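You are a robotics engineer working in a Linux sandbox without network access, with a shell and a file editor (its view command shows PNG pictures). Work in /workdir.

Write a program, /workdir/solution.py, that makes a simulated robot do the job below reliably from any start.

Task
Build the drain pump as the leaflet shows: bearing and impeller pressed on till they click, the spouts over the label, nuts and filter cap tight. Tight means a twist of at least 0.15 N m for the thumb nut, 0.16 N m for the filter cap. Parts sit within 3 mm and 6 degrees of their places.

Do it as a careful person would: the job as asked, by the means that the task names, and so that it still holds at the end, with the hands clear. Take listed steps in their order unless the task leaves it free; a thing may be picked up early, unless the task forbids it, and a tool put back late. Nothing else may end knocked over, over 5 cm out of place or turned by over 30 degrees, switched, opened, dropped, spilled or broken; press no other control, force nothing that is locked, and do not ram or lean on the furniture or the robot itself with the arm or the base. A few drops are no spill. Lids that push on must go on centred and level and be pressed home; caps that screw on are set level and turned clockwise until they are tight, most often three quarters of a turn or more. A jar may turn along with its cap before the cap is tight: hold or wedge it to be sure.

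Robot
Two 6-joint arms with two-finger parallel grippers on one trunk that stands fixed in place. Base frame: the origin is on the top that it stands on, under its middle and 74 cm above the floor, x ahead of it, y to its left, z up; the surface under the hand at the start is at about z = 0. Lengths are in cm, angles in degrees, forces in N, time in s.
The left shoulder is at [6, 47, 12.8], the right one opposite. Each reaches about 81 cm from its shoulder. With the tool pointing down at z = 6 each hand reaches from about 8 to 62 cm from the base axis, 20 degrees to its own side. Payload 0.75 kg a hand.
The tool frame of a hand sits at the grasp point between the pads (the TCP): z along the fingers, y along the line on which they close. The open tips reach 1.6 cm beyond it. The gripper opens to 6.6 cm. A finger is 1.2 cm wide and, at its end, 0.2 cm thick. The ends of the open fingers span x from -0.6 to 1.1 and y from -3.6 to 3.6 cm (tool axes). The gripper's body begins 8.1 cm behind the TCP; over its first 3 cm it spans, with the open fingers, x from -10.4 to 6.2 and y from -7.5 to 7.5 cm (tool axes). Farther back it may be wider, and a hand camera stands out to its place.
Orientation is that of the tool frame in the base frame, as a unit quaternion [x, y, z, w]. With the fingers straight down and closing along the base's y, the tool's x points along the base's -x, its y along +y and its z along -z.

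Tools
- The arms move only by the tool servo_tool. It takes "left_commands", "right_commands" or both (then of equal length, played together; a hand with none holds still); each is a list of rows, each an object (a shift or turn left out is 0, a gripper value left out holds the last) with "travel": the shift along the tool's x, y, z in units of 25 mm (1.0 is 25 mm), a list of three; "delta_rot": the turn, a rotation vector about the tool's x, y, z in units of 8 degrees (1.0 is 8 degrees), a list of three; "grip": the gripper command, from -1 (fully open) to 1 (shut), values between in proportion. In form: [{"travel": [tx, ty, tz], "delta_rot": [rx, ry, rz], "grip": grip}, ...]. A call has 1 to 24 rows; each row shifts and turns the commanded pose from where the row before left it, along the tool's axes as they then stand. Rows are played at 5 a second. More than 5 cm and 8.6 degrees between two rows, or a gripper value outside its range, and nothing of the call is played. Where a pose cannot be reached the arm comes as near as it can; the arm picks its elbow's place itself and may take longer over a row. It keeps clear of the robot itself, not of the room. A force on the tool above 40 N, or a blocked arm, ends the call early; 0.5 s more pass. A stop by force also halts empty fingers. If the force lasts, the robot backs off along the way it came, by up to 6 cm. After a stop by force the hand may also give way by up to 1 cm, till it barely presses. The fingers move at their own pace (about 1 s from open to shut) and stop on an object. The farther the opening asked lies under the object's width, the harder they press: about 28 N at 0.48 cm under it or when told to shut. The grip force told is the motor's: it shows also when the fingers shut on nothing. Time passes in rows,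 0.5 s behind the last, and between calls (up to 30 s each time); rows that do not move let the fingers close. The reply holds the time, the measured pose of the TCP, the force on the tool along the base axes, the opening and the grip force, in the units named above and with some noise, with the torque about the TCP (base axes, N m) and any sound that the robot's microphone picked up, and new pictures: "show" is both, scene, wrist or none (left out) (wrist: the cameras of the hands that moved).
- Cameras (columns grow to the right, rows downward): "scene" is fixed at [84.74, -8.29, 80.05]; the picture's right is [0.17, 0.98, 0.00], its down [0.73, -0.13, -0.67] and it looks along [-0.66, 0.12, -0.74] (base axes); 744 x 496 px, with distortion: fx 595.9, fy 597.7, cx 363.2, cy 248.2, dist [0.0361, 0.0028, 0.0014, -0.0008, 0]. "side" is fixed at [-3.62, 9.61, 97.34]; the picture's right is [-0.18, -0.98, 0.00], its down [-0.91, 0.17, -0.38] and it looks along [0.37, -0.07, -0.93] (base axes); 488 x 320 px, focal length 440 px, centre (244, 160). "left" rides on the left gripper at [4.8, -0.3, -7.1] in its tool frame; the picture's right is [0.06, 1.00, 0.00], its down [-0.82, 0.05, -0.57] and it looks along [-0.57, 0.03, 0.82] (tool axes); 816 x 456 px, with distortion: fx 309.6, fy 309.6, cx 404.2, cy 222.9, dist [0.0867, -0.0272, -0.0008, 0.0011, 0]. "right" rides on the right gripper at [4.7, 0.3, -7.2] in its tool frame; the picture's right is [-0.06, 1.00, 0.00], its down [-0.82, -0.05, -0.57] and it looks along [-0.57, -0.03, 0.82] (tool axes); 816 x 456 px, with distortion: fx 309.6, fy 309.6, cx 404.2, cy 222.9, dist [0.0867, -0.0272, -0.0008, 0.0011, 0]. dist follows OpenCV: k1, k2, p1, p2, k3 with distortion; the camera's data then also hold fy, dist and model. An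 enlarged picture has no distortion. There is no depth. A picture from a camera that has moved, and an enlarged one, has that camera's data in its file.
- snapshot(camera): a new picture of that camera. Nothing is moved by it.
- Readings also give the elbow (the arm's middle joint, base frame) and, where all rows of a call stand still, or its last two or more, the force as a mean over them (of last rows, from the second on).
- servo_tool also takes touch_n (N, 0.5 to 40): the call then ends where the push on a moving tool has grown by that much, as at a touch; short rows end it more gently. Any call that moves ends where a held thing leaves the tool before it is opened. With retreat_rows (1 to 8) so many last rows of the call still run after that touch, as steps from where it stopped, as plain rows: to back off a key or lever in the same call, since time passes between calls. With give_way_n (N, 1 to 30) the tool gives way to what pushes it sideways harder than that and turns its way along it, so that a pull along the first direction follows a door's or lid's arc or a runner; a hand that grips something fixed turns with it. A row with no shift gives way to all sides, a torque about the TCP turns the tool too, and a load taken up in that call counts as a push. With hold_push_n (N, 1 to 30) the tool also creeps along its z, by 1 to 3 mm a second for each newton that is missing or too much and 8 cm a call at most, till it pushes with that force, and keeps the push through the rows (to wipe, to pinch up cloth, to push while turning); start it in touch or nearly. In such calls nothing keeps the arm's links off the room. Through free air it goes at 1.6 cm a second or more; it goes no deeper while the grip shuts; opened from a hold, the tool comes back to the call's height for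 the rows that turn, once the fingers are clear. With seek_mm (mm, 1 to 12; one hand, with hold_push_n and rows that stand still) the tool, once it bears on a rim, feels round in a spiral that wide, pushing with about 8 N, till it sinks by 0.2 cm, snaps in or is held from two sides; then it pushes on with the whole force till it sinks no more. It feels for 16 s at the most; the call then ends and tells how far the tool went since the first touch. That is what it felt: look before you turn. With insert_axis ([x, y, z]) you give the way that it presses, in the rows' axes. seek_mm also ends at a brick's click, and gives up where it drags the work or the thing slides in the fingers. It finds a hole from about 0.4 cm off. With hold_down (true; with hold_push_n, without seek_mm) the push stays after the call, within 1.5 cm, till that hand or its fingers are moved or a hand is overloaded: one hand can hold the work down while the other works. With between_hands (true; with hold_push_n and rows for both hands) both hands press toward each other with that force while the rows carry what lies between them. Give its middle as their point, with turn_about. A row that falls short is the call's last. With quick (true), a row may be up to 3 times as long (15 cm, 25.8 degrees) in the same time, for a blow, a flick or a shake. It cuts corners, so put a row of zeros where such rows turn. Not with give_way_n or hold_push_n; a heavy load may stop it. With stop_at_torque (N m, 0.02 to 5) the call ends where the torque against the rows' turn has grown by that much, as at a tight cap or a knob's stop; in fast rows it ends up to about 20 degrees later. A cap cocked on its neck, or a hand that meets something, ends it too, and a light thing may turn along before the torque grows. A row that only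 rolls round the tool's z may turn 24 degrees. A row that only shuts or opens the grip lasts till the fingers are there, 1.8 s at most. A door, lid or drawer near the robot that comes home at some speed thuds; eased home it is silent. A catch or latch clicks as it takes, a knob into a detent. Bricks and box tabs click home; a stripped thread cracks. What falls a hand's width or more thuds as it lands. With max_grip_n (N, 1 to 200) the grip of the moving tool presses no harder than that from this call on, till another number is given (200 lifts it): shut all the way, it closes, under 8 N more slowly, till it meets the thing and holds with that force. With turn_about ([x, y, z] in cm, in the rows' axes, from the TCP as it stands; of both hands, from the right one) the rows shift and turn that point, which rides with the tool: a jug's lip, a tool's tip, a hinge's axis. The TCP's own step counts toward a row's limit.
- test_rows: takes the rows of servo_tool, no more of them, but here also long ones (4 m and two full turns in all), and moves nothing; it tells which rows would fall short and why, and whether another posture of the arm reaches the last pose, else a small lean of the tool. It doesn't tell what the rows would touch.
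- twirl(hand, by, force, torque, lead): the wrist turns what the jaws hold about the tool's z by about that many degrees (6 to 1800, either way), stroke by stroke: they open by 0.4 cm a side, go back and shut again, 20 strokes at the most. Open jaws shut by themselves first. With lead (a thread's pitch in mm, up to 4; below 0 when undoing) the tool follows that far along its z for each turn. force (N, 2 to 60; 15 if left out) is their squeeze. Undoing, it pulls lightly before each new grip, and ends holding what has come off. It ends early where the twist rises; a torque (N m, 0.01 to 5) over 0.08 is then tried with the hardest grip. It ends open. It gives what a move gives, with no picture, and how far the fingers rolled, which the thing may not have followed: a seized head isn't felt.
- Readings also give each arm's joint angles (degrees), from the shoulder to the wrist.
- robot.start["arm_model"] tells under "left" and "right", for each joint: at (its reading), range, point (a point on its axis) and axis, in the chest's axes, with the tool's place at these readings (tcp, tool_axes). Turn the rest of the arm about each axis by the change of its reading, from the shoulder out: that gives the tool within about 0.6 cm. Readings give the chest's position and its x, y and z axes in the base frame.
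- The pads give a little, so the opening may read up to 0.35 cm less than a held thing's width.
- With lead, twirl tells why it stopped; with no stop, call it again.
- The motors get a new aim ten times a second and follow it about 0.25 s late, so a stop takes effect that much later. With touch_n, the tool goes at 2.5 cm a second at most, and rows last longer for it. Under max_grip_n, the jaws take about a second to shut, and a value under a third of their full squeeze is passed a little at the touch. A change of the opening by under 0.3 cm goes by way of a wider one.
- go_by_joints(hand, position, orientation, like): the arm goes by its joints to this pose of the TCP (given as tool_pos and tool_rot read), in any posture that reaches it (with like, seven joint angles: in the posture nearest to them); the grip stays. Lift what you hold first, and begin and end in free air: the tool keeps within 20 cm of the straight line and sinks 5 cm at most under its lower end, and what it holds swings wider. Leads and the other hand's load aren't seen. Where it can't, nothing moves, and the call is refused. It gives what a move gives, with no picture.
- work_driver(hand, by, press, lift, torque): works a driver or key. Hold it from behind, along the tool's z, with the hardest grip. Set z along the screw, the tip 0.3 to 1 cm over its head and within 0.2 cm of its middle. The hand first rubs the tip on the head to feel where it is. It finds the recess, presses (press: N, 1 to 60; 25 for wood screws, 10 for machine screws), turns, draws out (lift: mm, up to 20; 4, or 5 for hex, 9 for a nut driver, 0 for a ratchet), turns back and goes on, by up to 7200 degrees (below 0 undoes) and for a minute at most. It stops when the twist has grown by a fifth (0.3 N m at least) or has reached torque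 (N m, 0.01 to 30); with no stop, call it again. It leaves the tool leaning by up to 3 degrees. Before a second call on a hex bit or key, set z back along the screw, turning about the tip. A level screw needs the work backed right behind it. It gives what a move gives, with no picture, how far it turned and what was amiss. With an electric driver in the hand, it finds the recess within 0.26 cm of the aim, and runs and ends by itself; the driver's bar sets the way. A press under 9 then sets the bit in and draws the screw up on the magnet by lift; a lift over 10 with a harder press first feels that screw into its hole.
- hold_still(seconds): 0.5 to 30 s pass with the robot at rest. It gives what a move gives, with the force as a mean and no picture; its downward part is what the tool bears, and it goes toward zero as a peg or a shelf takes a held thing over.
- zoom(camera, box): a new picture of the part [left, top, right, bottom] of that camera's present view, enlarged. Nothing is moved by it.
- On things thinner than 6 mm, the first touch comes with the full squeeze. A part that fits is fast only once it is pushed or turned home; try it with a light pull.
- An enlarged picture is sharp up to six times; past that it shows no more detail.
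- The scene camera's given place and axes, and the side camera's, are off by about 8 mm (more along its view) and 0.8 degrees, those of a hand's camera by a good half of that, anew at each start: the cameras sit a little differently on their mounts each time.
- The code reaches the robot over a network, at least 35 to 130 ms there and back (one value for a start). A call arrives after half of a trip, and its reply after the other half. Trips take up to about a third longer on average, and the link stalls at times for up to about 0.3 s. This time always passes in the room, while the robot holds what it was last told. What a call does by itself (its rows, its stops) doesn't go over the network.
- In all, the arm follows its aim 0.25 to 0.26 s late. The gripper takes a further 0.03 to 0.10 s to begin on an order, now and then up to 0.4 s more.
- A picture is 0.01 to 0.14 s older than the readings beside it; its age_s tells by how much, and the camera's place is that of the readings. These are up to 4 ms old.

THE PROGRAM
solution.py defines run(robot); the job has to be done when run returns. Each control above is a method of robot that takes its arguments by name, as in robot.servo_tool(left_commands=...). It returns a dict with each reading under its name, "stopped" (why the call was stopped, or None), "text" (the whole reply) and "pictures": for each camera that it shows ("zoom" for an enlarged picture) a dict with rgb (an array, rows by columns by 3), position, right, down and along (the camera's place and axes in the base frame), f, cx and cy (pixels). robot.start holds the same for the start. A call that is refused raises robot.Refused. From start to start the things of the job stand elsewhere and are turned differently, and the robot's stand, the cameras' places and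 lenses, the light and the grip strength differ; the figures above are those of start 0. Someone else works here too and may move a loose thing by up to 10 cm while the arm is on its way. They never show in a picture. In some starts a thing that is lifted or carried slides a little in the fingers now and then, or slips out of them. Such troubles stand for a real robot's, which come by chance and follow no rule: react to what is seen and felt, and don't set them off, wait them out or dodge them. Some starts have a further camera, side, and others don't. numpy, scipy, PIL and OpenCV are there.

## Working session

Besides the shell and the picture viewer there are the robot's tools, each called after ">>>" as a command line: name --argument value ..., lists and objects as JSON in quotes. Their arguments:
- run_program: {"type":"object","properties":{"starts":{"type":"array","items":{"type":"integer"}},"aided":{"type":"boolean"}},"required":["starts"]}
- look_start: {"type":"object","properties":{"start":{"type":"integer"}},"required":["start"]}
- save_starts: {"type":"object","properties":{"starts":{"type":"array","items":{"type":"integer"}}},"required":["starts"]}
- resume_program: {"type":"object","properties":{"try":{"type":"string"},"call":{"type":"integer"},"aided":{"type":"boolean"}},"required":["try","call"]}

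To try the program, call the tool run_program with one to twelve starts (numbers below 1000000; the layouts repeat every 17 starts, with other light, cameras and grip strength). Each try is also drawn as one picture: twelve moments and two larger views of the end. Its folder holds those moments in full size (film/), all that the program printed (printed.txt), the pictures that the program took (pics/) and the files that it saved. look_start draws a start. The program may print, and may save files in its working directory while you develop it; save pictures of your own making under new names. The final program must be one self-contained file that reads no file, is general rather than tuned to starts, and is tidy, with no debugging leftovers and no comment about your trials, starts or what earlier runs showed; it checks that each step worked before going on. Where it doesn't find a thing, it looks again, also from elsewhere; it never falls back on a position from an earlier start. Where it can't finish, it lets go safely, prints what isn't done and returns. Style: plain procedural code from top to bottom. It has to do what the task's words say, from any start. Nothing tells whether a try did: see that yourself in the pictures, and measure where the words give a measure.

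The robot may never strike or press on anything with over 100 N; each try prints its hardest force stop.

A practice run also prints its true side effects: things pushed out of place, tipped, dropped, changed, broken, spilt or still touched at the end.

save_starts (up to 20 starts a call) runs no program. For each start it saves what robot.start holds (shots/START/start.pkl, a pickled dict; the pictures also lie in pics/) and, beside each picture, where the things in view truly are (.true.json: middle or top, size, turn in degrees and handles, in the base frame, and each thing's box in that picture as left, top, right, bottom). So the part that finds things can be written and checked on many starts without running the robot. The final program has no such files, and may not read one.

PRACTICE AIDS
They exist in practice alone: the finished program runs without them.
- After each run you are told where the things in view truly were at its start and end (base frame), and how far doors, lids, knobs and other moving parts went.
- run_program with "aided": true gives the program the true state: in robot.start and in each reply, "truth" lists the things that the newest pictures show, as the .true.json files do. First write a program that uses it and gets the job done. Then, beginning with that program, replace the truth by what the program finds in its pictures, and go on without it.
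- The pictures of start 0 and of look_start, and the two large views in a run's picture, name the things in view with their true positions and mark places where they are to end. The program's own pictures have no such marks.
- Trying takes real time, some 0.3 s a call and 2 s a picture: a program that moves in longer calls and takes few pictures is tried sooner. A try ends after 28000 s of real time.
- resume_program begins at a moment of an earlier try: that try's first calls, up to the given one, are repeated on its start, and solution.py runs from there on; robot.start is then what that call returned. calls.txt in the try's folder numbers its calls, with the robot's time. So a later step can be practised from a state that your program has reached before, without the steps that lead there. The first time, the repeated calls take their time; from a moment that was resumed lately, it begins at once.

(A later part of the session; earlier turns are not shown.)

```bash
cd /workdir; cat src/h_find.py
```

```text
# ---------------------------------------------------------------- finding the parts

KIT = ('motor', 'housing', 'ring', 'filter', 'impeller', 'bearing', 'cap', 'collar', 'rotor', 'nut', 'nut', 'nut')
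# The least proof that may be a part; the dark rotor shows poorly in the hand's shadow.
FAIR_PROOF = dict.fromkeys(MODELS, 0.42) | {'motor': 0.38, 'pump': 0.38, 'rotor': 0.36, 'nut': 0.46, 'cap': 0.47}
PLAIN_PROOF = 0.62
# The tilts at which a part may rest, each with the number of directions to try.
POSTURES = STANDING, LYING, LEANING = {0: 1}, {90: 48, 180: 1}, {20: 10, 40: 18, 62: 24, 80: 30}


def stances(kind, place, tilts):
    """The poses in which a part may rest at a place with these tilts; a large part may also stand astride the board's edge."""
    spins = [turn('z', spin) for spin in range(0, SYMMETRY[kind] or 1, 6 if SYMMETRY[kind] == 360 else 15)]
    if tilts is STANDING:
        return [shift(*place) @ shift(z=0.4 * (kind == 'ring')) @ spin for spin in spins]
    if SYMMETRY[kind] == 360 and (tilts is LYING or kind != 'housing'):
        return [shift(*place) @ turn('y', -9 if tilts is LYING else -5) @ spin for spin in spins]
    if kind == 'housing':
        tilts, spins = {20: 8, 40: 12, 62: 15, 85: 18, 115: 15, 150: 9, 180: 1}, spins[::5]
    poses = [turn('z', 360 * k / ways) @ turn('y', angle) @ spin @ shift(*-middle_of(MODELS[kind]))
             for angle, ways in tilts.items() for k in range(ways) for spin in spins[::1 if kind == 'housing' else 3]]
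    return [shift(*place) @ shift(z=-apply(pose, MODELS[kind]['points'])[:, 2].min()) @ pose for pose in poses]


def girth(part):
    return np.hypot(*part['model']['points'][:, :2].T).mean()


def centre_of(part, pose=None):
    return apply(pose_of(part) if pose is None else pose, middle_of(part['model']))


def vacant(part, pose):
    """Whether a part could rest at a pose: short of the leaflet, not in or under another part, nor where grips found nothing.

    Much smaller parts don't count, since it may have pushed them aside.
    """
    middle = centre_of(part, pose)
    for other in (other for other in resting_parts(part['job']) if girth(other) > 0.55 * girth(part)):
        place, above = apply(inverse(pose_of(other)), [middle, middle + 50 * UP])
        near = other is not part['job']['motor'] and np.linalg.norm(middle - centre_of(other)) < 0.9 * (girth(part) + girth(other))
        if carrier(other) is not part and (near or hides(other['model'], above, place[None])[0]):
            return False
    empty_grips = sum(np.linalg.norm(middle - place) < 1.5 for place in part['job']['empty'])
    return empty_grips < 3 and -5 < middle[0] < (LEAFLET_FOOT[0] + 1.5 if abs(middle[1]) < 25 else 58)


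def unscreened(job, eye, points, screens=()):
    """Which of the points neither the large parts nearby nor the given (model, pose) pairs hide from an eye."""
    nearby = [(part['model'], pose_of(part)) for part in resting_parts(job)
              if SYMMETRY[part['kind']] >= 180 and 2.5 < distance(pose_of(part), shift(*points.mean(axis=0))) < 14]
    seen = np.ones(len(points), bool)
    for model, place in [*nearby, *screens]:
        seen &= ~hides(model, apply(inverse(place), eye), apply(inverse(place), points))
    return seen


def could_be(part, view, pose):
    """Whether a view may show a part at a pose: its colour is there, the place is open, and no known part is taken for it."""
    eye = view['pose'][:3, 3]
    alike = [eye + 2 * (centre_of(other) - eye) for other in resting_parts(part['job'])
             if other['checked'] and other['kind'] != 'collar' and 0.6 < girth(other) / girth(part) < 1.7 and girth(part) < 1]
    covers = hides(part['model'], apply(inverse(pose), eye), apply(inverse(pose), np.reshape(alike, (-1, 3)))).any()
    return (not covers and has_colour(part['kind'], pose, view) and vacant(part, pose)
            and unscreened(part['job'], eye, apply(pose, part['model']['points'][::12])).mean() > 0.3)


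def missing(job, kinds=MODELS):
    return [part for part in job['parts'] if part['kind'] in kinds and part['mark'] is None and part['seat'] is None]


def adopt_leads(job):
    """Takes each missing part, for the time being, to be at the best lead that there is for its kind."""
    for part in missing(job):
        leads = job['leads'].get(part['kind'], [])
        while leads and not located(part):
            pose, doubt = leads.pop(0)
            if vacant(part, pose):
                suspect(part, pose, doubt)


def merit(fit):
    """A fit's proof, less a little if the part would have to lean on something."""
    return fit['proof'] - 0.06 * (abs(wrapped(tilt(fit['pose']), 90)) > 12)


def sightings_of(part, view, place, slack, tilts):
    """Likely fits of a part within slack (cm) of a place; a tipped one is fitted again, more finely, where it seems to be."""
    kind, model, likely = part['kind'], part['model'], partial(could_be, part, view)
    covariance = spread(5, 0.3, 2, 5) if tilts is STANDING else spread(5, 0.5, 10, 10)
    fits, middles = matches(model, stances(kind, place, tilts), covariance, view, slack, (), 5 if tilts is STANDING else 20, likely), []
    for fit in () if tilts is STANDING else sorted(fits, key=merit, reverse=True):
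        middle = np.r_[centre_of(part, fit['pose'])[:2], place[2]]
        if fit['proof'] > 0.2 and len(middles) < 3 and all(np.linalg.norm(middle - other) > 2 * girth(part) for other in middles):
            middles.append(middle)
            spun = [fit['pose'] @ turn('z', spin) for spin in range(0, SYMMETRY[kind], 6)]
            others = [] if SYMMETRY[kind] == 360 else stances(kind, middle, tilts) + [flipped(model, fit['pose'])]
            fits += matches(model, spun + others, covariance, view, 1.5, (), 12, likely)
    fits = [fit | {'view': view} for fit in fits]  # DEV
    return [fit for fit in fits if merit(fit) > FAIR_PROOF[kind] and likely(fit['pose'])]


def distinct(fits, apart):
    """The best of the fits at each place, the best first."""
    kept = []
    for fit in sorted(fits, key=merit, reverse=True):
        kept += [fit] * all(distance(fit['pose'], other['pose']) > apart for other in kept)
    return kept


def recognise(job, views, slack, doubt, postures):
    """Gathers leads to the missing parts within slack (cm) of the places that the (view, place) pairs show."""
    for kind in dict.fromkeys(part['kind'] for part in missing(job)):
        parts, fits = missing(job, [kind]), []
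        for tilts in [STANDING] if kind == 'collar' else postures:
            for view, place in views:
                if sum(merit(fit) > (0.5 if kind == 'housing' else 0.66) for fit in fits) < len(parts):
                    fits = distinct(fits + sightings_of(parts[0], view, place, slack, tilts), 3 * girth(parts[0]))
        for fit in fits[:len(parts) + 2]: trace('lead ' + kind, fit['view'], [(parts[0]['model'], fit['pose'])], fit)  # DEV
        job['leads'][kind] = [(fit['pose'], doubt) for fit in fits[:len(parts) + 2]]
        adopt_leads(job)


def board_place(x, y):
    """A place on the board, or between its height and the table's where the board may already have ended."""
    return np.array([x, y, BOARD_TOP if x > BOARD_EDGE else 0.6])


def patch_round(place, half, heights=(-1, 6)):
    return place + [(x, y, z) for x in (-half, 0, half) for y in (-half, 0, half) for z in heights]


def share_seen(arm, tool, points):
    """The share of the points that the hand's camera has in plain view from a pose of the tool."""
    lens = hand_lens(arm, tool)
    eye = lens['pose'][:3, 3]
    steep = unit(eye - points)[:, 2] > 0.55
    return (steep & in_view(lens, points, 8) & unscreened(arm['job'], eye, points, [(finger_screen(6.6), tool)])).mean()


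def visit(job, points, arm=None):
    """Takes an empty hand to a new vantage from which its camera shows the points; gives that arm."""
    middle = points.mean(axis=0)
    arm = arm or min([arm for arm in job['arms'] if not arm['held'] and stretch(arm, shift(*middle)) < 65] or job['arms'],
                     key=lambda arm: stretch(arm, shift(*middle)) + 0.2 * distance(tool_pose(arm), shift(*middle)))
    make_way(arm)
    if arm['held']:
        set_down(arm, free_spots(arm['held']))
    blocks, others, start = hand_blocks(6.6), obstacles(job), tool_pose(arm)
    poses = [shift(*middle[:2], max(17 + 0.3 * middle[2], unknown_height(job) + 3)) @ turn('z', way) @ shift(x=-back) @ DOWN
             for way in range(0, 360, 20) for back in (12, 7)]
    costs = [strain(arm, pose, blocks, others) + distance(pose, start) / 80 + 2 * (distance(pose, start) < 6) for pose in poses]
    best = min(np.argsort(costs)[:12], key=lambda k: costs[k] - 4 * share_seen(arm, poses[k], points))
    if costs[best] < np.inf:
        travel(arm, poses[best], gap=6.6)
    return arm


def confirm(arm, part):
    """Looks at a part; its place is sure once it shows plainly, or fairly and just as it did before."""
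    before, doubt = pose_of(part), part['mark']['doubt']
    proof = look(arm, part) * vacant(part, pose_of(part))
    steady = (np.linalg.norm(centre_of(part) - centre_of(part, before)) < 0.4 + 2 * doubt
              and tilt(inverse(before) @ pose_of(part)) < 12)
    part['checked'] |= proof > (FAIR_PROOF[part['kind']] if steady else PLAIN_PROOF)


def reconsider(arm, part):
    """Tries every stance of a part round the place where it was thought to be; tells whether one of them fits."""
    place, foot = board_place(*centre_of(part)[:2]), points_of(part)[:, 2].min()
    place[2] = foot if foot > 4 else place[2]
    view = close_up(arm, points_of(part), 3)
    fits = [fit for tilts in POSTURES for fit in sightings_of(part, view, place, 4, tilts)]
    for fit in sorted(fits, key=merit)[-1:]: trace('anew ' + part['kind'], view, [(part['model'], fit['pose'])], fit)  # DEV
    if fits:
        suspect(part, max(fits, key=merit)['pose'], 0.4)
    return bool(fits)


def look_round(part, arm=None):
    """Takes a hand to where it sees a part well, and looks at all loose parts in view; gives that arm."""
    arm = visit(part['job'], points_of(part), arm)
    for other in resting_parts(part['job']):
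        if other['seat'] is None and share_seen(arm, tool_pose(arm), points_of(other)) > (0.4 if other is part else 0.85):
            confirm(arm, other)
    return arm


def match_arms(job):
    """Has both hands look at a part near the workplace, so that the arms agree on where things are."""
    parts = [part for part in resting_parts(job) if part['checked']]
    for part in sorted(parts, key=lambda part: distance(pose_of(part), WORKPLACE) - 2 * girth(part))[:4]:
        for arm in job['arms']:
            if not has_seen(arm, part):
                look_round(part, arm)
        if all(has_seen(arm, part) for arm in job['arms']):
            return


def follow_up(job):
    """Looks closely, from other sides, at each part whose place isn't sure yet, and forgets those that aren't there."""
    while part := next((part for part in resting_parts(job) if not part['checked'] and part['kind'] != 'collar'), None):
        for attempt in range(3):
            arm = look_round(part)
            if part['checked'] or attempt == 2 or not reconsider(arm, part):
                break
        if not part['checked']:
            lose(part, pose_of(part)[:3, 3])
            adopt_leads(job)
    job['leads'] = {}


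def scan_scene(job, postures):
    """Looks for the missing parts in enlarged pictures of the fixed camera, and learns from them how far that is off."""
    places = [board_place(x, y) for y in (0, -20, 20, -40, 40) for x in (38, 18)]
    views = [make_view(zoom_on(job, 'scene', job['scene'], patch_round(place, 10), 2)) for place in places]
    for view in views:
        view['pose'][:2, 3] += job['scene error']
    recognise(job, list(zip(views, places)), 12, 1.4, postures)
    leads = [(part, centre_of(part)) for part in resting_parts(job) if not part['checked']]
    follow_up(job)
    errors = [centre_of(part) - place for part, place in leads if part['checked']]
    if len(errors) > 4:
        job['scene error'] += np.median(errors, axis=0)[:2]


def scan_places(job, places):
    """Looks for the missing parts with a hand's camera, at the first place and at all others in view; gives the rest."""
    arm = visit(job, patch_round(places[0], 5, [1]))
    shown = [k == 0 or share_seen(arm, tool_pose(arm), patch_round(place, 5, [1])) > 0.85 for k, place in enumerate(places)]
    margin = 0.6 + min(map(girth, missing(job, GRIPS) or missing(job)))
    views = [(close_up(arm, patch_round(place, 5), margin), place) for place, show in zip(places, shown) if show]
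    for view, place in views: trace('cell %d %d %d' % tuple(place), view, [])  # DEV
    recognise(job, views, 6.5, 0.4, POSTURES)
    follow_up(job)
    return [place for place, show in zip(places, shown) if not show]


def sweep(job, hint):
    """Searches for the missing parts from a place outward, until all are found or every place has been seen."""
    places = [board_place(x, y) for x in (13, 23, 33, 43) for y in range(-45, 46, 10) if x > 20 or abs(y) < 40]
    places.append(board_place(*hint))
    if located(job['motor']) and np.linalg.norm(pose_of(job['motor'])[:2, 3] - hint) < 9:
        places.append(apply(pose_of(job['motor']), (0, 0, 8.1 if job['motor']['kind'] == 'pump' else 4.6)))
    places.sort(key=lambda place: np.linalg.norm(place[:2] - hint))
    for visits in range(len(places)):
        if visits == 2 and missing(job, GRIPS):
            scan_scene(job, POSTURES)
        if places and missing(job, GRIPS):
            places = scan_places(job, places)


def find(job, wanted):
    """Makes sure of the parts' places, searching for any that was just lost and for the wanted ones.

    Before the last search all loose parts are forgotten, in case a wanted one has been taken for another.
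    """
    follow_up(job)
    if job['hint'] is not None:
        sweep(job, job['hint'])
    if not all(map(located, wanted)):
        sweep(job, np.array([33, 8]))
    if not all(map(located, wanted)):
        for part in resting_parts(job):
            if part is not job['motor'] and part['seat'] is None:
                lose(part, np.array([18, -8]))
        sweep(job, np.array([18, -8]))
    job['hint'] = None
    for part in wanted:
        if not located(part):
            raise RuntimeError(f"the {part['kind']} is nowhere to be seen")
```

```bash
cd /workdir; cat src/i_hand.py
```

```text
# ---------------------------------------------------------------- picking parts up and putting them down

ANY_TURN = range(0, 360, 15)
ACROSS_SPOUTS = [side + extra for side in (90, 270) for extra in range(-30, 31, 15)]


def make_grip(height, depth, width, opening, turns=ANY_TURN):
    """The fingers meet a part at a height on its axis, where it is so wide, and reach past that by depth."""
    return {'height': height, 'depth': depth, 'width': width, 'opening': opening, 'turns': turns}


GRIPS = {'motor': make_grip(5.1, 0.35, 5.4, 6.6, range(30, 360, 60)),
         'rotor': make_grip(5.6, 0.4, 0.6, 2.5),
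         'bearing': make_grip(0.8, 0.3, 2.75, 4.2),
         'impeller': make_grip(1.0, 0.4, 1.55, 3.2, range(45, 360, 90)),
         'ring': make_grip(0.25, 0.3, 6.2, 6.6),
         'housing': make_grip(6.5, 0.5, 5.0, 6.6, ACROSS_SPOUTS),
         'pump': make_grip(11.06, 0.5, 5.0, 6.6, ACROSS_SPOUTS),
         'nut': make_grip(1.0, 0.35, 2.18, 3.8),
         'filter': make_grip(4.5, 0.4, 0.48, 2.5, (0, 180)),
         'cap': make_grip(1.8, 0.5, 5.8, 6.6)}
SIDE_GRIPS = {'rotor': make_grip(2.6, 0.6, 1.9, 3.6),
              'impeller': make_grip(0.3, 0.4, 3.4, 5.0),
              'housing': make_grip(7.0, 0.4, 5.0, 6.6),
              'filter': make_grip(2.7, 0.8, 3.8, 5.6, range(0, 360, 10))}
STUD_GRIP = make_grip(8.9, 0.4, 0.6, 2.5)
# The tilts at which a part is put down: standing if the hand can do that, or else on its side or on its head.
RESTING_TILTS = (0, 12, -12, 22, -22, 90, -90, 100, -100, 180)


def grasp_pose(grip, spin, lean):
    """The tool's pose in the part's frame."""
    return shift(z=grip['height']) @ turn('z', spin) @ DOWN @ turn('y', lean) @ shift(-TIP[0], 0, grip['depth'] - TIP[2])


def grasps(part, leans, grip):
    """The ways to take a part as (strain, arm, grip, pose of the tool on the part), the easiest first."""
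    job, options = part['job'], []
    points, blocks = obstacles(job, part), hand_blocks(grip['opening'])
    floor = points_of(part)[:, 2].min()
    for lean in leans:
        for spin in grip['turns']:
            grasp = grasp_pose(grip, spin, lean)
            pose = pose_of(part) @ grasp
            if tilt(pose) > 125 and abs(pose[2, 1]) < 0.35:
                repeats = sum(distance(pose, other) < 2 and np.linalg.norm(step_between(pose, other)[3:]) < 0.45 for other in job['tried'])
                extra = (lean / 30) ** 2 + ((180 - tilt(pose)) / 30) ** 2 + 4 * abs(pose[2, 1]) + 2 * repeats
                options += [(strain(arm, pose, blocks, points, floor) + extra, arm, grip, grasp) for arm in job['arms']
                            if reaches(arm, shift(z=2.5) @ pose) and strain(arm, pose @ shift(z=-2.5), blocks, points) < np.inf]
    return sorted((option for option in options if option[0] < np.inf), key=lambda option: option[0])


def height_over(arm, pose):
    return tool_pose(arm)[2, 3] - pose[2, 3]


def line_up(arm, point, mouth):
    """Brings a point of the tool just over where it is at the mouth, a pose of the tool; gives the height of that place.

    The aim lies a little toward the shoulder, since the elbow gives outward when the hand sinks.
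    """
    target = apply(mouth, point)
    move(arm, shift(z=0.6) @ mouth, pace=1.2, rest=1)
    settle(arm, shift(z=0.6) @ mouth)
    trim(arm, point, target + 0.07 * unit((arm['shoulder'] - target) * (1, 1, 0)), 0.07)
    tell(arm, 'trimmed %s' % apply(mouth, point))  # DEV
    return target[2]


def thread_in(arm, point, mouth, goal):
    """Goes through a narrow place, the mouth, toward the goal (both poses of the tool)."""
    height = line_up(arm, point, mouth)
    path = [lowered(arm, joints_of(arm), point, height + rise) for rise in (0.2, -0.1, -0.3)]
    drive(arm, path + path_through(arm, [goal], 0.5, path[-1]), rest=1)


def sink(arm, point, height, **options):
    """Lowers a point of the tool to a height by the shoulder alone, so that it doesn't skid if it meets something."""
    joints = joints_of(arm)
    start = apply(chain(arm, joints)[0], point)[2]
    heights = np.linspace(start, height, int(abs(start - height) / 0.4) + 2)[1:]
    drive(arm, [lowered(arm, joints, point, height) for height in heights], rest=1, **options)


def descend(arm, goal):
    """Goes straight to a pose and corrects what the joints' friction leaves over, unless something is in the way."""
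    move(arm, goal, pace=1.0, rest=1)
    if height_over(arm, goal) < 0.6:
        settle(arm, goal, 0.2, 2)


def back_off(arm, length):
    """Draws the hand back along its fingers, and on if what was left of a push keeps it short."""
    goal = within_reach(arm, tool_pose(arm) @ shift(z=-length))
    move(arm, goal, pace=1.2, rest=1)
    settle(arm, goal, 0.8, 2)


def pick_up(part, arm, grip, grasp):
    """Takes a part and lifts it; tells whether it is in the fingers."""
    make_way(arm)
    planned = pose_of(part) @ grasp
    part['job']['tried'].append(planned)
    travel(arm, planned @ shift(z=-4.5), gap=grip['opening'])
    if not look(arm, part) and not look_afresh(arm, part, [2.0]):
        return False
    goal = pose_of(part) @ grasp
    if distance(goal, planned) > 1.5 or np.linalg.norm(step_between(planned, goal)[3:]) > 0.2:
        return False
    if grip['opening'] - grip['width'] < 1:
        top = min(part['model']['points'][:, 2].max() - grip['height'], 1.0) + grip['depth']
        thread_in(arm, TIP, goal @ shift(z=-top), goal)
        if 0.2 < height_over(arm, goal) < 0.8:
            sink(arm, TIP, apply(goal, TIP)[2])
    else:
        move(arm, goal @ shift(z=-2), pace=1.5)
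        descend(arm, goal)
    tell(arm, 'down %s' % apply(goal, TIP)); truth(arm['job'], part['kind'])  # DEV
    if height_over(arm, goal) > 0.8 or not max(grip['width'] - 0.45, 0.15) < set_gap(arm, 0) < grip['width'] + 0.25:
        tell(arm, 'MISSED')  # DEV
        part['job']['empty'] += [centre_of(part)] * (reading(arm, 'finger_gap') < 0.15)
        set_gap(arm, grip['opening'])
        back_off(arm, 4)
        suspect(part, pose_of(part))
        return False
    tell(arm, 'shut')  # DEV
    arm['held'], arm['hold'], arm['span'] = part, inverse(tool_pose(arm)) @ pose_of(part), reading(arm, 'finger_gap')
    arm['hold'][1, 3] -= apply(arm['hold'], (0, 0, grip['height']))[1]
    move(arm, within_reach(arm, shift(z=2.4) @ tool_pose(arm)), pace=1.5, rest=1)
    return still_holds(arm)


def let_go(arm, length=3.5):
    """Opens the fingers while easing off any push, and draws them back."""
    pose = tool_pose(arm)
    drive(arm, [joints_of(arm)], gap=reading(arm, 'finger_gap') + 0.9, rest=2)
    arm['held'] = None
    back_off(arm, length - height_over(arm, pose))


def set_down_pose(arm, part, hold, spots, angles):
    """The tool's pose that best puts a held part on one of the spots, tilted by the first of the angles that allows it."""
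    points, blocks = obstacles(arm['job'], part), hand_blocks(GRIPS[part['kind']]['opening'])
    spots = [spot for spot in spots if stretch(arm, spot) < 56]
    for angle in (angle for angle in angles if tilt(inverse(hold) @ turn('y', angle)) > 115):
        for spot in spots[:3] + spots[3:60:6]:
            poses = []
            for spin in [0] if part is arm['job']['motor'] else range(0, 360, 20):
                pose = spot @ turn('z', spin) @ inverse(hold) @ turn('y', angle)
                poses.append(shift(z=BOARD_TOP - apply(pose @ hold, part['model']['points'])[:, 2].min()) @ pose)
            costs = [strain(arm, pose, blocks, points) + strain(arm, shift(z=3) @ pose, blocks, points) for pose in poses]
            if min(costs) < np.inf:
                return poses[int(np.argmin(costs))]
    return None


def set_down(arm, spots):
    """Puts the held part down on one of the spots."""
    part = arm['held']
    look_at_held(arm)
    goal = set_down_pose(arm, part, arm['hold'], spots, RESTING_TILTS)
    if goal is None:
        goal = tool_pose(arm)
    travel(arm, shift(z=2.2) @ goal)
    if not still_holds(arm):
        return
    look_at_held(arm)
    bottom = apply(goal @ arm['hold'], part['model']['points'])[:, 2].min()
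    goal = shift(z=BOARD_TOP - bottom - 0.1) @ goal
    move(arm, goal, pace=0.8, rest=1)
    if height_over(arm, goal) > 0.3:
        move(arm, goal, rest=1)
    tell(arm, 'set down')  # DEV
    pose = tool_pose(arm) @ arm['hold']
    let_go(arm, 4.5)
    suspect(part, swung(shift(z=BOARD_TOP - pose[2, 3]) @ pose, pose[:3, 2], UP) if tilt(pose) < 45 else pose)


def free_spots(part, site=WORKPLACE):
    """Places on the board where a part is clear of the others and of the pump's site, the best first."""
    job, radius = part['job'], np.hypot(*part['model']['points'][:, :2].T).max()
    points, options = np.vstack([obstacles(job, part), job['rack']]), []
    for spot in (shift(x, y, BOARD_TOP) for x in np.arange(22.5, 41, 2.5) for y in np.arange(-37.5, 38, 2.5)):
        room = min(np.linalg.norm(points[:, :2] - spot[:2, 3], axis=1).min(), distance(spot, site) - 11) - radius
        if room > 0.8 and 20 < min(stretch(arm, spot) for arm in job['arms']) < 52:
            options.append((8 / min(room, 7) + distance(spot, pose_of(part)) / 25, spot))
    return [spot for _, spot in sorted(options, key=lambda option: option[0])]


def relocate(part, spots):
    """Tries to take a part and put it on one of the spots, as nearly upright as it can; tells whether there is a way."""
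    kind, fallen = part['kind'], tilt(pose_of(part)) > 45
    grips = [GRIPS[kind], SIDE_GRIPS.get(kind, GRIPS[kind])][::-1 if fallen else 1]
    leans = (0, -10, 10) if SYMMETRY[kind] == 360 and not fallen else range(-180, 180, 10)
    options = grasps(part, leans, grips[0]) or grasps(part, leans, grips[1])
    for angle in RESTING_TILTS:
        for _, arm, grip, grasp in options[:16]:
            if set_down_pose(arm, part, inverse(grasp), spots, [angle]) is not None:
                log('RELOCATE', part['kind'], arm['name'], _, 'lean', 180 - tilt(grasp), 'tool tilt', 180 - tilt(pose_of(part) @ grasp), 'to', angle)  # DEV
                if pick_up(part, arm, grip, grasp):
                    set_down(arm, spots)
                return True
    return False


def workable(job, pose, spare):
    """Whether both arms reach over the motor and its posts at a pose, with so much room to spare."""
    places = [(pose, 20.0)] + [(pose @ post, 14.0) for post in POSTS]
    return tilt(pose) < 2 and all(place[0, 3] > 18 + spare / 2 and reaches(arm, shift(*place[:2, 3], height + spare) @ DOWN)
                                  for arm in job['arms'] for place, height in places)


def in_the_way(part, site):
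    """Whether a loose part is too near the motor's foot plate at a site, or will be under the housing's spouts."""
    plate, points = MODELS['motor']['solids'][0]['planes'], apply(inverse(site), points_of(part))
    plate = plate[np.abs(plate[:, 2]) < 0.5]
    return carrier(part) is not part['job']['motor'] and (
        (points @ plate[:, :3].T + plate[:, 3]).max(axis=1).min() < (0.9 if part['kind'] == 'collar' else 2.0)
        or part['kind'] in ('nut', 'filter', 'cap') and np.hypot(*points[:, :2].T).min() < 9.3)


def motor_sites(job, stuck):
    """The poses at which the motor could be worked on, clear of the collar and the stuck parts, each with how cramped it is."""
    fixed = [part for part in resting_parts(job) if part['kind'] == 'collar'] + list(stuck)
    sites = [shift(x, y, BOARD_TOP) @ turn('z', spin) for x in (23, 24.5, 26) for y in np.arange(-3, 3.1, 0.75) for spin in ANY_TURN]
    return [(site, sum(not workable(job, site, spare) for spare in (0, 1, 2))) for site in sites
            if workable(job, site, -2) and not any(in_the_way(part, site) for part in fixed)]


def place_motor(job, stuck=()):
    """Stands the motor level where both arms reach it, clear of the stuck parts, after moving other parts off that site."""
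    motor, sites, spare = job['motor'], motor_sites(job, stuck), 0
    for _ in range(14):
        find(job, [motor])
        pose = pose_of(motor)
        if tilt(pose) > 2:
            sites = [entry for entry in sites if distance(entry[0], pose) > 2 or angle_between(entry[0][:3, 0], pose[:3, 0]) > 10]
        settled = tilt(pose) < 2 and not any(located(part) and in_the_way(part, pose) for part in stuck)
        if not sites or settled and (stuck or workable(job, pose, spare)):
            job['site'] = pose if workable(job, pose, spare) else job['site']
            return
        ways = grasps(motor, (0, -10, 10), GRIPS[motor['kind']])[:6]
        costs = [sum(9 if part['kind'] == 'ring' else 1 for part in resting_parts(job) if in_the_way(part, site)) + 2 * cramped
                 + distance(site, WORKPLACE) / 4 + np.linalg.norm(step_between(pose, site)[3:]) / 8
                 + 20 * all(strain(arm, site @ grasp) == np.inf for _, arm, _, grasp in ways) for site, cramped in sites]
        site = sites[int(np.argmin(costs))][0]
        blockers = [part for part in resting_parts(job) if in_the_way(part, site) and part['kind'] != 'collar'][:1]
        log('SITE', site[:2, 3], heading(site[:3, 0]), len(sites), min(costs), [part['kind'] for part in blockers])  # DEV
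        spare = spare if blockers else -2
        if not (relocate(blockers[0], free_spots(blockers[0], site)) if blockers else relocate(motor, [site])):
            sites = [entry for entry in sites if entry[0] is not site and not any(in_the_way(part, entry[0]) for part in blockers)]


def liftable(job):
    """Whether the pump can be lifted: by its spigot until the ring covers that, by its neck once a nut holds the housing."""
    fitted = [part['kind'] for part in job['parts'] if part['seat'] is not None]
    return 'nut' in fitted if job['motor']['kind'] == 'pump' else 'ring' not in fitted


def astray(job, limit):
    """Whether the pump should go back, being tilted, or awkwardly placed and more than limit (cm) from its site."""
    pose = pose_of(job['motor'])
    return job['restored'] < 5 and (tilt(pose) > 3 or distance(pose, job['site']) > limit and not workable(job, pose, 0))


def restore_pump(job):
    """Takes the pump back to its site; while it can't be lifted, it is slid there by a stud."""
    motor = job['motor']
    job['restored'] += 1
    if liftable(job):
        place_motor(job)
        return
    way, blocks, points = shift(*(job['site'] - pose_of(motor))[:2, 3]), hand_blocks(STUD_GRIP['opening']), obstacles(job)
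    poses = [pose_of(motor) @ post @ grasp_pose(STUD_GRIP, spin, 0) for post in POSTS for spin in ANY_TURN]
    cost, arm, pose = min(((strain(arm, pose, blocks, points) + strain(arm, shift(z=2) @ way @ pose) + distance(pose, job['site']),
                            arm, pose) for arm in job['arms'] for pose in poses), key=lambda option: option[0])
    if cost == np.inf:
        raise RuntimeError('the pump is out of reach')
    make_way(arm)
    travel(arm, shift(z=3) @ pose, gap=STUD_GRIP['opening'])
    descend(arm, pose)
    if set_gap(arm, 0) > 0.15:
        tell(arm, 'DRAG')  # DEV
        move(arm, way @ pose, pace=0.6, rest=1)
        suspect(motor, way @ pose_of(motor), 2.0)
    else:
        suspect(motor, pose_of(motor))
    let_go(arm)


def clear_round(part):
    """Moves the nearest thing that can be moved away from a part that the fingers can't get at."""
    job, motor, place = part['job'], part['job']['motor'], centre_of(part)[:2]
    gaps = [(np.linalg.norm(points_of(other)[:, :2] - place, axis=1).min(), other) for other in resting_parts(job)
            if other is not part and other['seat'] is None and other['kind'] != 'collar']
    for gap, other in sorted(gaps, key=lambda entry: entry[0]):
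        if gap < 6 and other is motor and liftable(job):
            return place_motor(job, [part])
        if gap < 6 and other is not motor and relocate(other, free_spots(other)):
            return None
    raise RuntimeError(f"there is no way to take the {part['kind']}")
```

```bash
cd /workdir; cat src/j_fit.py src/k_main.py src/trace.py
```

```text
# ---------------------------------------------------------------- fitting parts to the pump

# The height of each part over the motor's foot where it first meets the pump, and where it comes to rest.
HEIGHTS = {'rotor': (4.59, 0.6), 'bearing': (6.8, 4.25), 'impeller': (6.8, 5.5), 'ring': (5.4, 4.59),
           'housing': (6.2, 4.56), 'nut': (9.3, 8.62), 'filter': (12.15, 8.05), 'cap': (12.15, 11.8)}
CLICKING = ('bearing', 'impeller')


def fitting_turn(arm, kind, site, hold):
    """The strain and the turn about the site's axis with which the arm best fits a part that it holds so."""
    entry, seat = HEIGHTS[kind]
    place = pose_of(arm['job']['motor']) @ site
    points, blocks = obstacles(arm['job']), hand_blocks(min(GRIPS[kind]['width'] + 0.8, 6.6))
    options = []
    for spin in [0] if kind == 'housing' else ANY_TURN:
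        low, high = (place @ shift(z=height) @ turn('z', spin) @ inverse(hold) for height in (seat + 0.35, entry + 1.2))
        options.append((strain(arm, low, blocks, points) if reaches(arm, high) else np.inf, spin))
    return min(options)


def clicked(job):
    return job['heard'].count('snap') > job['heard'].count('pop')


def press_home(arm, point, seat, clicks):
    """Pushes down toward a pose of the tool, ever harder while the click that is due isn't heard."""
    if height_over(arm, seat) > 0.3:
        move(arm, shift(z=-height_over(arm, seat)) @ tool_pose(arm), pace=0.6, rest=1)
    for beyond in (0.5, 0.6, 0.6) if clicks else (0.45,):
        if clicked(arm['job']) or reading(arm, 'force')[2] > 24 or height_over(arm, seat) < -0.35:
            break
        sink(arm, point, apply(tool_pose(arm), point)[2] - np.clip(height_over(arm, seat), 0, 0.4) - beyond)
        tell(arm, 'pressed %.2f' % height_over(arm, seat))  # DEV


def skirt_neck(arm, goal):
    """On the way to a pose, carries a nut round the housing's open neck, from which it couldn't be got out again."""
    neck, start, end = (pose[:2, 3] for pose in (pose_of(arm['job']['motor']), tool_pose(arm), goal))
    nearest = start + np.clip((neck - start) @ unit(end - start), 0, np.linalg.norm(end - start)) * unit(end - start)
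    if np.linalg.norm(nearest - neck) < 4:
        travel(arm, shift(*neck + 6.5 * unit(nearest - neck) - end, 2) @ goal)


def insert(arm, site):
    """Lowers the held part onto its site and presses it home; tells whether it went in."""
    job, kind = arm['job'], arm['held']['kind']
    motor, (entry, seat), misses = job['motor'], HEIGHTS[kind], 0
    inside = -0.55 if kind == 'ring' else -0.4
    for _ in range(11):
        find(job, [motor])
        cost, spin = fitting_turn(arm, kind, site, arm['hold'])
        if cost == np.inf or not arm['held'] or astray(job, 6):
            return False
        make_way(arm)
        above = pose_of(motor) @ site @ shift(z=entry + 2) @ turn('z', spin) @ inverse(arm['hold'])
        if kind == 'nut':
            skirt_neck(arm, above)
        if arm['held']:
            travel(arm, above)
        if not arm['held']:
            return False
        before, hold = pose_of(motor), arm['hold']
        look_at_held(arm)
        if not look_afresh(arm, motor) or distance(pose_of(motor), before) > 1 or tilt(inverse(hold) @ arm['hold']) > 12:
            continue
        aside = apply(turn('z', 137.5 * misses), (0.075 * np.sqrt(max(misses - 1, 0)), 0, 0))
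        mouth = shift(*aside) @ pose_of(motor) @ site @ shift(z=entry) @ turn('z', spin) @ inverse(arm['hold'])
        point = arm['hold'][:3, 3]
        height = line_up(arm, point, mouth)
        if not still_holds(arm):
            return False
        sink(arm, point, height + 0.1)
        tell(arm, 'neared %.2f' % height_over(arm, mouth))  # DEV
        sink(arm, point, height - min(entry - seat + 0.1, 0.75))
        tell(arm, 'entered %.2f' % height_over(arm, mouth))  # DEV
        if kind not in ('cap', 'ring') and inside < height_over(arm, mouth) < -0.15:
            sink(arm, point, height - 0.75)
            tell(arm, 'again %.2f' % height_over(arm, mouth))  # DEV
        truth(job, kind, 'motor')  # DEV
        if kind not in ('cap', 'bearing') and height_over(arm, mouth) > inside and still_holds(arm):
            servo(arm, [{}] * 3, seek_mm=4, hold_push_n=5, insert_axis=(-read_pose(arm)[2, :3]).tolist())
            arm['lag'] = np.zeros(6)
            tell(arm, 'sought %.2f' % height_over(arm, mouth))  # DEV
        if not still_holds(arm):
            return False
        if kind == 'cap' or height_over(arm, mouth) < inside:
            press_home(arm, point, shift(z=seat - entry) @ mouth, kind in CLICKING)
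            return True
        misses += 1
        move(arm, shift(z=1.5) @ tool_pose(arm), pace=1, rest=1)
    return False


def tamp(arm, part):
    """Presses a part on the shaft home with the fingertips."""
    top = pose_of(part) @ shift(z=part['model']['points'][:, 2].max())
    goal = shift(*top[:3, 3] - apply(tool_pose(arm), TIP)) @ tool_pose(arm)
    travel(arm, shift(z=3) @ goal, gap=GRIPS[part['kind']]['width'] - 1.3)
    thread_in(arm, TIP, shift(z=0.6) @ goal, goal)
    press_home(arm, TIP, goal, True)
    back_off(arm, 3.5)


def misfit(arm, part):
    """How a part sits on the pump, as its pose in its seat's frame; None if it can't be seen there."""
    job = arm['job']
    for attempt in range(2):
        if attempt:
            find(job, [job['motor']])
            visit(job, points_of(part), arm)
        if look_afresh(arm, job['motor']) and (pose := look_at_fitted(arm, part)) is not None:
            return pose
    return None


def sits_right(kind, pose):
    return (np.hypot(*pose[:2, 3]) < 0.28 and pose[2, 3] < 0.28 and tilt(pose) < (3 if kind in ('ring', 'housing', 'cap') else 6)
            and (kind != 'housing' or abs(heading(pose[:3, 0])) < 4))


def leave_fitted(arm, part, site):
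    """Lets go of a part on its seat, if it hasn't left the fingers there already; tells whether it sits right."""
    job, kind = arm['job'], part['kind']
    part['seat'], part['checked'] = site @ shift(z=HEIGHTS[kind][1]), True
    felt_home = bool(arm['held']) and (inverse(pose_of(part)) @ tool_pose(arm) @ arm['hold'])[2, 3] < 0.35
    if arm['held']:
        let_go(arm)
    pose = misfit(arm, part)
    for _ in range(2):
        on_shaft = felt_home if pose is None else np.hypot(*pose[:2, 3]) < 0.35 and tilt(pose) < 15
        if kind in CLICKING and on_shaft and not clicked(job):
            tamp(arm, part)
            pose = misfit(arm, part)
    log('MISFIT', kind, 'felt', felt_home, 'seen', None if pose is None else (pose[:3, 3], round(tilt(pose), 1))); truth(job, kind, 'motor')  # DEV
    # From above, the rim of the neck is easily taken for that of the filter, so the filter's depth goes by feel.
    if kind == 'filter' and felt_home and pose is not None and np.linalg.norm(pose[:3, 3]) < 1:
        return True
    if pose is None and not (clicked(job) if kind in CLICKING else felt_home):
        lose(part, tool_pose(arm)[:3, 3] if not located(part) else pose_of(part)[:3, 3])
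    elif pose is not None and not sits_right(kind, pose):
        move_mark(part, pose_of(part) @ pose, 0.3)
    return part['seat'] is not None


def stands(part):
    """Whether a loose part stands level on the board; the tilt of a small one is measured less well."""
    return tilt(pose_of(part)) < min(10, 15 / girth(part)) and pose_of(part)[2, 3] < BOARD_TOP + 2


def plan_fit(job, kind, site):
    """The easiest way to take a part of this kind straight to the site, as (part, arm, grip, grasp), or None."""
    parts = [part for part in resting_parts(job) if part['kind'] == kind and part['seat'] is None and stands(part)]
    for leans in ([0], [-15, 15]):
        leans = job.get('leans', leans)  # DEV
        options = [(cost + fitting_turn(arm, kind, site, inverse(grasp))[0], part, arm, grip, grasp)
                   for part in parts for lean in leans
                   for cost, arm, grip, grasp in grasps(part, [lean], GRIPS[kind])[:12 if kind == 'housing' else 3]]
        best = min(options, key=lambda option: option[0], default=[np.inf])
        if best[0] < np.inf:
            return best[1:]
    return None


def fit_part(job, kind, site):
    """Puts a part of this kind on a site of the pump; gives the part."""
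    motor = job['motor']
    for _ in range(24):
        part = max((part for part in job['parts'] if part['kind'] == kind and part['seat'] is None), key=located)
        find(job, [motor, part])
        plan = plan_fit(job, kind, site)
        if astray(job, 2 if plan is None and stands(part) else 5):
            restore_pump(job)
            continue
        if plan is None:
            if not relocate(part, free_spots(part)):
                clear_round(part)
            continue
        part, arm, grip, grasp = plan
        log('FIT', kind, arm['name'], 'lean', 180 - tilt(grasp))  # DEV
        if not pick_up(part, arm, grip, grasp):
            continue
        job['heard'], place = [], pose_of(motor) @ site
        if not insert(arm, site) and still_holds(arm):
            set_down(arm, free_spots(part))
        elif (arm['held'] or distance(tool_pose(arm), place) < 2) and leave_fitted(arm, part, site):
            return part
    raise RuntimeError(f"the {kind} won't go on")


# ---------------------------------------------------------------- screwing the nuts and the cap down

# The fingertips' height over the motor's foot, the opening between strokes, the thread's pitch,
# and the part's height and twist (N m) when it is tight.
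THREADS = {'nut': {'tips': 8.8, 'opening': 2.8, 'pitch': 0.1, 'tight': 8.02, 'twist': 0.15},
           'cap': {'tips': 12.6, 'opening': 6.6, 'pitch': 0.3, 'tight': 10.9, 'twist': 0.16}}
SNUG_TWIST = 0.11
# With strokes of a quarter turn, each grip centres the part in the direction that the last one left free.
STROKE = 90


def rolls(angle, step=23.5, gap=None):
    count = int(np.ceil(abs(angle) / step))
    rows = [{'delta_rot': [0, 0, angle / count / 8]} for _ in range(count)]
    return rows if gap is None else [rows[0] | {'grip': grip_for(gap)}] + rows[1:]


def slide(offset):
    return [{'travel': (np.asarray(offset) / 2.5).tolist()}]


def screwing_pose(job, kind, site):
    """The arm that best turns a nut or the cap, and its tool's pose in the motor's frame in the middle of a stroke."""
    thread, options = THREADS[kind], []
    for arm in job['arms']:
        for spin in (90, 270) if kind == 'nut' else ANY_TURN:
            middle = site @ shift(z=thread['tips'] + TIP[2]) @ turn('z', spin) @ DOWN @ shift(x=-TIP[0] / 2)
            ends = [pose_of(job['motor']) @ middle @ shift(z=-2.5) @ turn('z', share * STROKE) for share in (-0.5, 0, 0.5)]
            cost = (sum(strain(arm, pose) for pose in ends) + distance(tool_pose(arm), ends[0]) / 30
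                    + (max(stretch(arm, ends[0]) - 46, 0) / 3) ** 2)
            options.append((cost, arm, middle))
    cost, arm, middle = min(options, key=lambda option: option[0])
    if cost == np.inf:
        raise RuntimeError(f'no hand can turn the {kind}')
    return arm, middle


def is_tight(thread, twists):
    """Whether the twists felt have passed the one asked for by more than their noise explains."""
    return np.maximum(np.subtract(twists, thread['twist'] + 0.03), 0).sum() > 0.1


def pressed_stroke(arm, thread, lead_in, press, idle, twists):
    """Turns on in short steps while pressing the pump down, and adds their twists to the list; tells whether the grip held."""
    rows, turned, twist = lead_in + [{'grip': 1}, {}] + slide((0, 0, press)), 0, 0.0
    while turned < (64 if twist < SNUG_TWIST else 84):
        angle = 16 if twist < SNUG_TWIST else 6
        if servo(arm, rows + rolls(angle, 8))['stopped'] or reading(arm, 'finger_gap') < thread['opening'] - 1.3:
            return False
        rows, turned, twist = [], turned + angle, reading(arm, 'wrist_torque')[2] - idle
        twists.append(twist)
        tell(arm, 'step %.2f' % twist)  # DEV
        if is_tight(thread, twists):
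            return True
    servo(arm, 3 * slide((0, 0, -press / 3)) + [{}] + rolls(-turned, gap=thread['opening']))
    return True


def quick_stroke(thread, press):
    """The rows that turn a loose part on by one stroke and take the open fingers back."""
    forth = rolls(STROKE, gap=0)
    return forth[:2] + slide((0, 0, press)) + forth[2:] + 2 * slide((0, 0, -press / 2)) + rolls(-STROKE, gap=thread['opening'])


def screw_down(arm, part, middle, rise):
    """Turns a nut or the cap that is rise too high clockwise, in strokes about a pose of the tool; tells whether it came tight."""
    thread, motor = THREADS[part['kind']], arm['job']['motor']
    travel(arm, shift(z=2.5) @ middle, gap=thread['opening'] + 1)
    thread_in(arm, TIP, shift(z=1.3 if part['kind'] == 'nut' else 2.1) @ middle, middle)
    tell(arm, 'straddle %s' % apply(middle, TIP))  # DEV
    if height_over(arm, middle) > 0.9:
        return False
    slacken(arm)
    servo(arm, slide((0, 0, height_over(arm, middle))) + rolls(-STROKE / 2, gap=thread['opening']))
    loose, idle, twists, pressed, snug = 360 * rise / thread['pitch'], [], [], 0, 0
    while pressed < 12 and not is_tight(thread, twists):
        idle.append(-reading(arm, 'wrist_torque')[2])
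        if pressed:
            move_mark(motor, shift(*(apply(tool_pose(arm), TIP / 2) - pose_of(part)[:3, 3])[:2]) @ pose_of(motor), 0.3)
        seen, height = look_at_fitted(arm, part, 0.3), height_over(arm, middle)
        if seen is None:
            return False
        offset = np.r_[(inverse(tool_pose(arm)) @ pose_of(part) @ seen)[:2, 3] - TIP[:2] / 2, height - np.clip(height, -0.4, 0.1)]
        tell(arm, 'offset %s %.2f' % (offset, height)); watch_truth(arm, part['kind'], 'motor')  # DEV
        if np.abs(offset).max() > 0.9:
            return False
        stroke = quick_stroke(thread, 0.55 - np.clip(height, -0.5, 0.3))
        strokes = int(min(loose // STROKE, 2)) if pressed and not snug else 0
        if strokes > 0:
            loose -= strokes * STROKE
            if servo(arm, slide(0.6 * offset) + stroke * strokes, stop_at_torque=0.05)['stopped']:
                return False
        else:
            press = min(1.0 + 0.15 * snug, 1.6) - np.clip(height, -0.5, 0.3)
            if not pressed_stroke(arm, thread, slide(0.6 * offset), press, np.median(idle), twists):
                return False
            loose, pressed, snug = loose - 64, pressed + 1, (snug + 1) * (twists[-1] > SNUG_TWIST)
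    return is_tight(thread, twists)


def fasten(job, kind, site):
    """Sets a nut or the cap on its thread and screws it down until it is tight and seen to be home."""
    part = None
    for _ in range(12):
        if part is None or part['seat'] is None:
            part, unseen = fit_part(job, kind, site), 0
            part['seat'], rise = site @ shift(z=THREADS[kind]['tight']), HEIGHTS[kind][1] - THREADS[kind]['tight']
        find(job, [job['motor']])
        arm, middle = screwing_pose(job, kind, site)
        make_way(arm)
        tight = screw_down(arm, part, pose_of(job['motor']) @ middle, rise)
        let_go(arm, 4)
        pose = misfit(arm, part)
        log('FASTENED', kind, tight, None if pose is None else (pose[:3, 3], round(tilt(pose), 1))); watch_truth(arm, kind, 'motor')  # DEV
        if tight and (pose is None or sits_right(kind, pose)):
            return
        rise, unseen = (0.0, unseen + 1) if pose is None else (pose[2, 3] - 0.06, 0)
        if unseen == 3:
            lose(part, tool_pose(arm)[:3, 3])
    raise RuntimeError(f"the {kind} won't come tight")


# ---------------------------------------------------------------- the job

def start_job(robot):
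    job = {'robot': robot, 'readings': dict(robot.start), 'heard': [], 'scene': make_lens(robot.start['pictures']['scene']),
           'scene error': np.zeros(2), 'marks': [], 'sightings': [], 'leads': {}, 'hint': np.array([13.0, 0.0]),
           'tried': [], 'empty': [], 'site': WORKPLACE, 'restored': 0, 'rack': NOTHING}
    job['parts'] = [{'job': job, 'kind': kind, 'model': MODELS[kind], 'mark': None, 'seat': None, 'checked': False} for kind in KIT]
    job['motor'], job['arms'] = job['parts'][0], [make_arm(job, name) for name in ('left', 'right')]
    adjust(job)
    return job


def survey(job):
    """Finds the parts, and calibrates the arms on their own fingers and on the parts."""
    for arm in job['arms']:
        move(arm, shift(36, np.copysign(40, arm['shoulder'][1]), 19) @ turn('y', 20) @ DOWN, pace=4.5, rest=1)
        calibrate_fingers(arm)
    scan_scene(job, [STANDING])
    find(job, [])
    match_arms(job)
    places = [board_place(WORKPLACE[0, 3], y) for y in (8, -8)]
    while places and missing(job):
        places = scan_places(job, places)
    for part in resting_parts(job):
        if part['kind'] == 'ring':
            job['rack'] = apply(pose_of(part), 1.4 * part['model']['points'])


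def next_post(job, posts):
    """Takes the post that is hardest to reach from the list, since the pump may creep while the nuts are turned."""
    find(job, [job['motor']])
    posts.sort(key=lambda post: max(stretch(arm, pose_of(job['motor']) @ post) for arm in job['arms']))
    return posts.pop()


def withdraw(job):
    """Puts down what the hands still hold and takes them clear."""
    for arm in sorted(job['arms'], key=lambda arm: not arm['held']):
        if still_holds(arm):
            set_down(arm, free_spots(arm['held']))
        park(arm)


def run(robot):
    job = start_job(robot)
    steps = ['motor', 'rotor', 'bearing', 'impeller', 'ring', 'housing', 'nut', 'nut', 'nut', 'filter', 'cap']
    motor, posts = job['motor'], list(POSTS)
    steps, posts = job.get('extra', (steps, posts))  # DEV
    try:
        survey(job)
        while steps:
            checkpoint(job, steps[0], steps, posts)  # DEV
            kind = steps[0]
            site = next_post(job, posts) if kind == 'nut' else shift()
            if kind == 'motor':
                place_motor(job)
                match_arms(job)
            elif kind in THREADS:
                fasten(job, kind, site)
            else:
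                fit_part(job, kind, site)
            if kind == 'housing':
                motor.update(kind='pump', model=MODELS['pump'])
                job['parts'] = [part for part in job['parts'] if part['seat'] is None]
            steps.pop(0)
    except (RuntimeError, robot.Refused) as trouble:
        print(f"Stopped because {trouble}. Not done: {', '.join(steps)}.")
    withdraw(job)
    finish(job, steps)  # DEV
# ---- dev only
import pickle, os, time as _time
np.set_printoptions(precision=2, suppress=True, linewidth=220)
_T = {'n': 0, 'job': None, 'calls': 0, 't0': _time.time()}
_NAMES = {'pump motor': 'motor', 'magnet rotor': 'rotor', 'brass bearing': 'bearing', 'impeller': 'impeller', 'seal ring': 'ring', 'pump housing': 'housing', 'thumb nut': 'nut', 'fluff filter': 'filter', 'filter cap': 'cap'}
_DEG = np.array([1, 1, 1, 57.3, 57.3, 57.3])
def truth_pose(t):
    n = _NAMES[t['name']]
    return shift(t['centre'][0], t['centre'][1], max(t['foot_top_z'][0], 0.5)) @ turn('z', t['yaw']) @ shift(y={'motor': -1.1, 'housing': 0.1}.get(n, 0))
def log(*a):
    with open('log.txt', 'a') as f: print('[%d %.0fs]' % (_T['calls'], _T['job']['readings'].get('time_s', 0) if _T['job'] else 0), *[('%.2f' % x if isinstance(x, float) else x) for x in a], file=f)
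def trace(name, view, items, fit=None, expected=None):
    _T['n'] += 1
    text = '%03d %s' % (_T['n'], name)
    if fit: text += ' s=%.2f p=%.2f n=%d' % (fit['score'], fit['proof'], fit['count'])
    log(' #' + text, *((fit['pose'][:3, 3], 'tilt %.1f' % tilt(fit['pose'])) if fit else ()), *(('d', step_between(expected, fit['pose']) * _DEG) if expected is not None else ()))
    os.makedirs('tr', exist_ok=True)
    pts = []
    for k, (m, p) in enumerate(items):
        pts.append(project(view, apply(p, visible_edges(m, p, view, view['screens'])[0])))
    ok, jpg = cv2.imencode('.jpg', view['image'].astype('uint8'), [cv2.IMWRITE_JPEG_QUALITY, 96, cv2.IMWRITE_JPEG_SAMPLING_FACTOR, cv2.IMWRITE_JPEG_SAMPLING_FACTOR_444])
    with open('trace.pkl', 'ab') as f:
        pickle.dump({'n': _T['n'], 'text': text, 'name': name, 'jpg': jpg, 'pts': pts, 'poses': [p for m, p in items], 'expected': expected, 'fit': fit and {k: v for k, v in fit.items() if k != 'view'},
                     'gap': _T.get('gap'), 'view': {k: v for k, v in view.items() if k not in ('image', 'fields', 'screens', 'arm', 'colours')}}, f)
_call0, _hand_view0 = call, hand_view
def hand_view(arm, picture):
    _T['gap'] = reading(arm, 'finger_gap')
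    return _hand_view0(arm, picture)
def call(job, tool, **a):
    _T['job'] = job; _T['calls'] += 1
    if _time.process_time() > 900 and not _T.get('capped'): _T['capped'] = 1; raise RuntimeError('DEV cpu cap')
    r = _call0(job, tool, **a)
    extra = [l for l in r['text'].split('\n') if not l.startswith(('left_', 'right_', 'time_s', 'chest', 'left joints', 'right joints', 'stops so far')) and 'times; it has' not in l and l != r['stopped']]
    if extra or r['stopped']: log('   !', tool, r['stopped'], extra)
    return r
def tell(arm, text=''):
    p = tool_pose(arm); h = p @ arm['hold'] if arm['held'] else p @ shift(*TIP) @ DOWN
    log('  ', text, arm['name'], h[:3, 3], 'axis', h[:2, 2] * 57.3, 'gap', reading(arm, 'finger_gap'), 'gf', reading(arm, 'gripper_force'), 'F', reading(arm, 'force'), 'T', reading(arm, 'wrist_torque'), 'q', joints_of(arm).round(1))
def truth(job, *kinds):
    for t in job['readings'].get('truth', []):
        if _NAMES.get(t['name']) in kinds: log('   TRUTH', t['name'], t['centre'], t['yaw'], t['tilt'], t['foot_top_z'])
def checkpoint(job, name, *extra):
    robot = job.pop('robot'); job['readings'].pop('pictures', 0); job['extra'] = extra
    with open('ck_%s_%d.pkl' % (name, _T['calls']), 'wb') as f: pickle.dump((job, _T['calls'], _T['n']), f)
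    job['robot'] = robot
    log('CHECKPOINT', name, 'real %.0f cpu %.0f' % (_time.time() - _T['t0'], _time.process_time()))
def watch(job, name, place, *kinds):
    for cam in ('scene',):
        pic = job['scene'] if 'scene' in job else job.setdefault('scene', {k: v for k, v in make_view(job['robot'].start['pictures'][cam]).items() if k != 'image'})
        x, y = project(pic, np.asarray(place)); x = np.clip(x, 63, pic['size'][0] - 63); y = np.clip(y, 43, pic['size'][1] - 43)
        trace(name, make_view(call(job, 'zoom', camera=cam, box=[int(x - 62), int(y - 42), int(x + 62), int(y + 42)])['pictures']['zoom']), [])
    truth(job, *kinds)
def restore(robot, path):
    job, _T['calls'], _T['n'] = pickle.load(open(path, 'rb'))
    job['robot'] = robot; _T['job'] = job
    return job
def watch_truth(arm, *kinds):
    if 'truth' in arm['job']['readings']:
        call(arm['job'], 'snapshot', camera=arm['name']); p = tool_pose(arm)[:3, 3]
        log('   TRUTH', *[(t['name'][-5:], t['centre'], t['yaw']) for t in arm['job']['readings']['truth'] if _NAMES.get(t['name']) in kinds and np.linalg.norm((t['centre'] - p)[:2]) < (10 if 'motor' in t['name'] else 4)])
def finish(job, steps):
    import resource; log('FINISH', steps, 'MB', resource.getrusage(0).ru_maxrss // 1024, 'real %.0f cpu %.0f' % (_time.time() - _T['t0'], _time.process_time()))
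_lose0, _visit0 = lose, visit
def lose(part, place): log('LOSE', part['kind'], place); _lose0(part, place)
def visit(job, points, arm=None):
    arm = _visit0(job, points, arm); log('VISIT', arm['name'], points.mean(axis=0), tool_pose(arm)[:3, 3]); return arm
cv2.setNumThreads(1)
```

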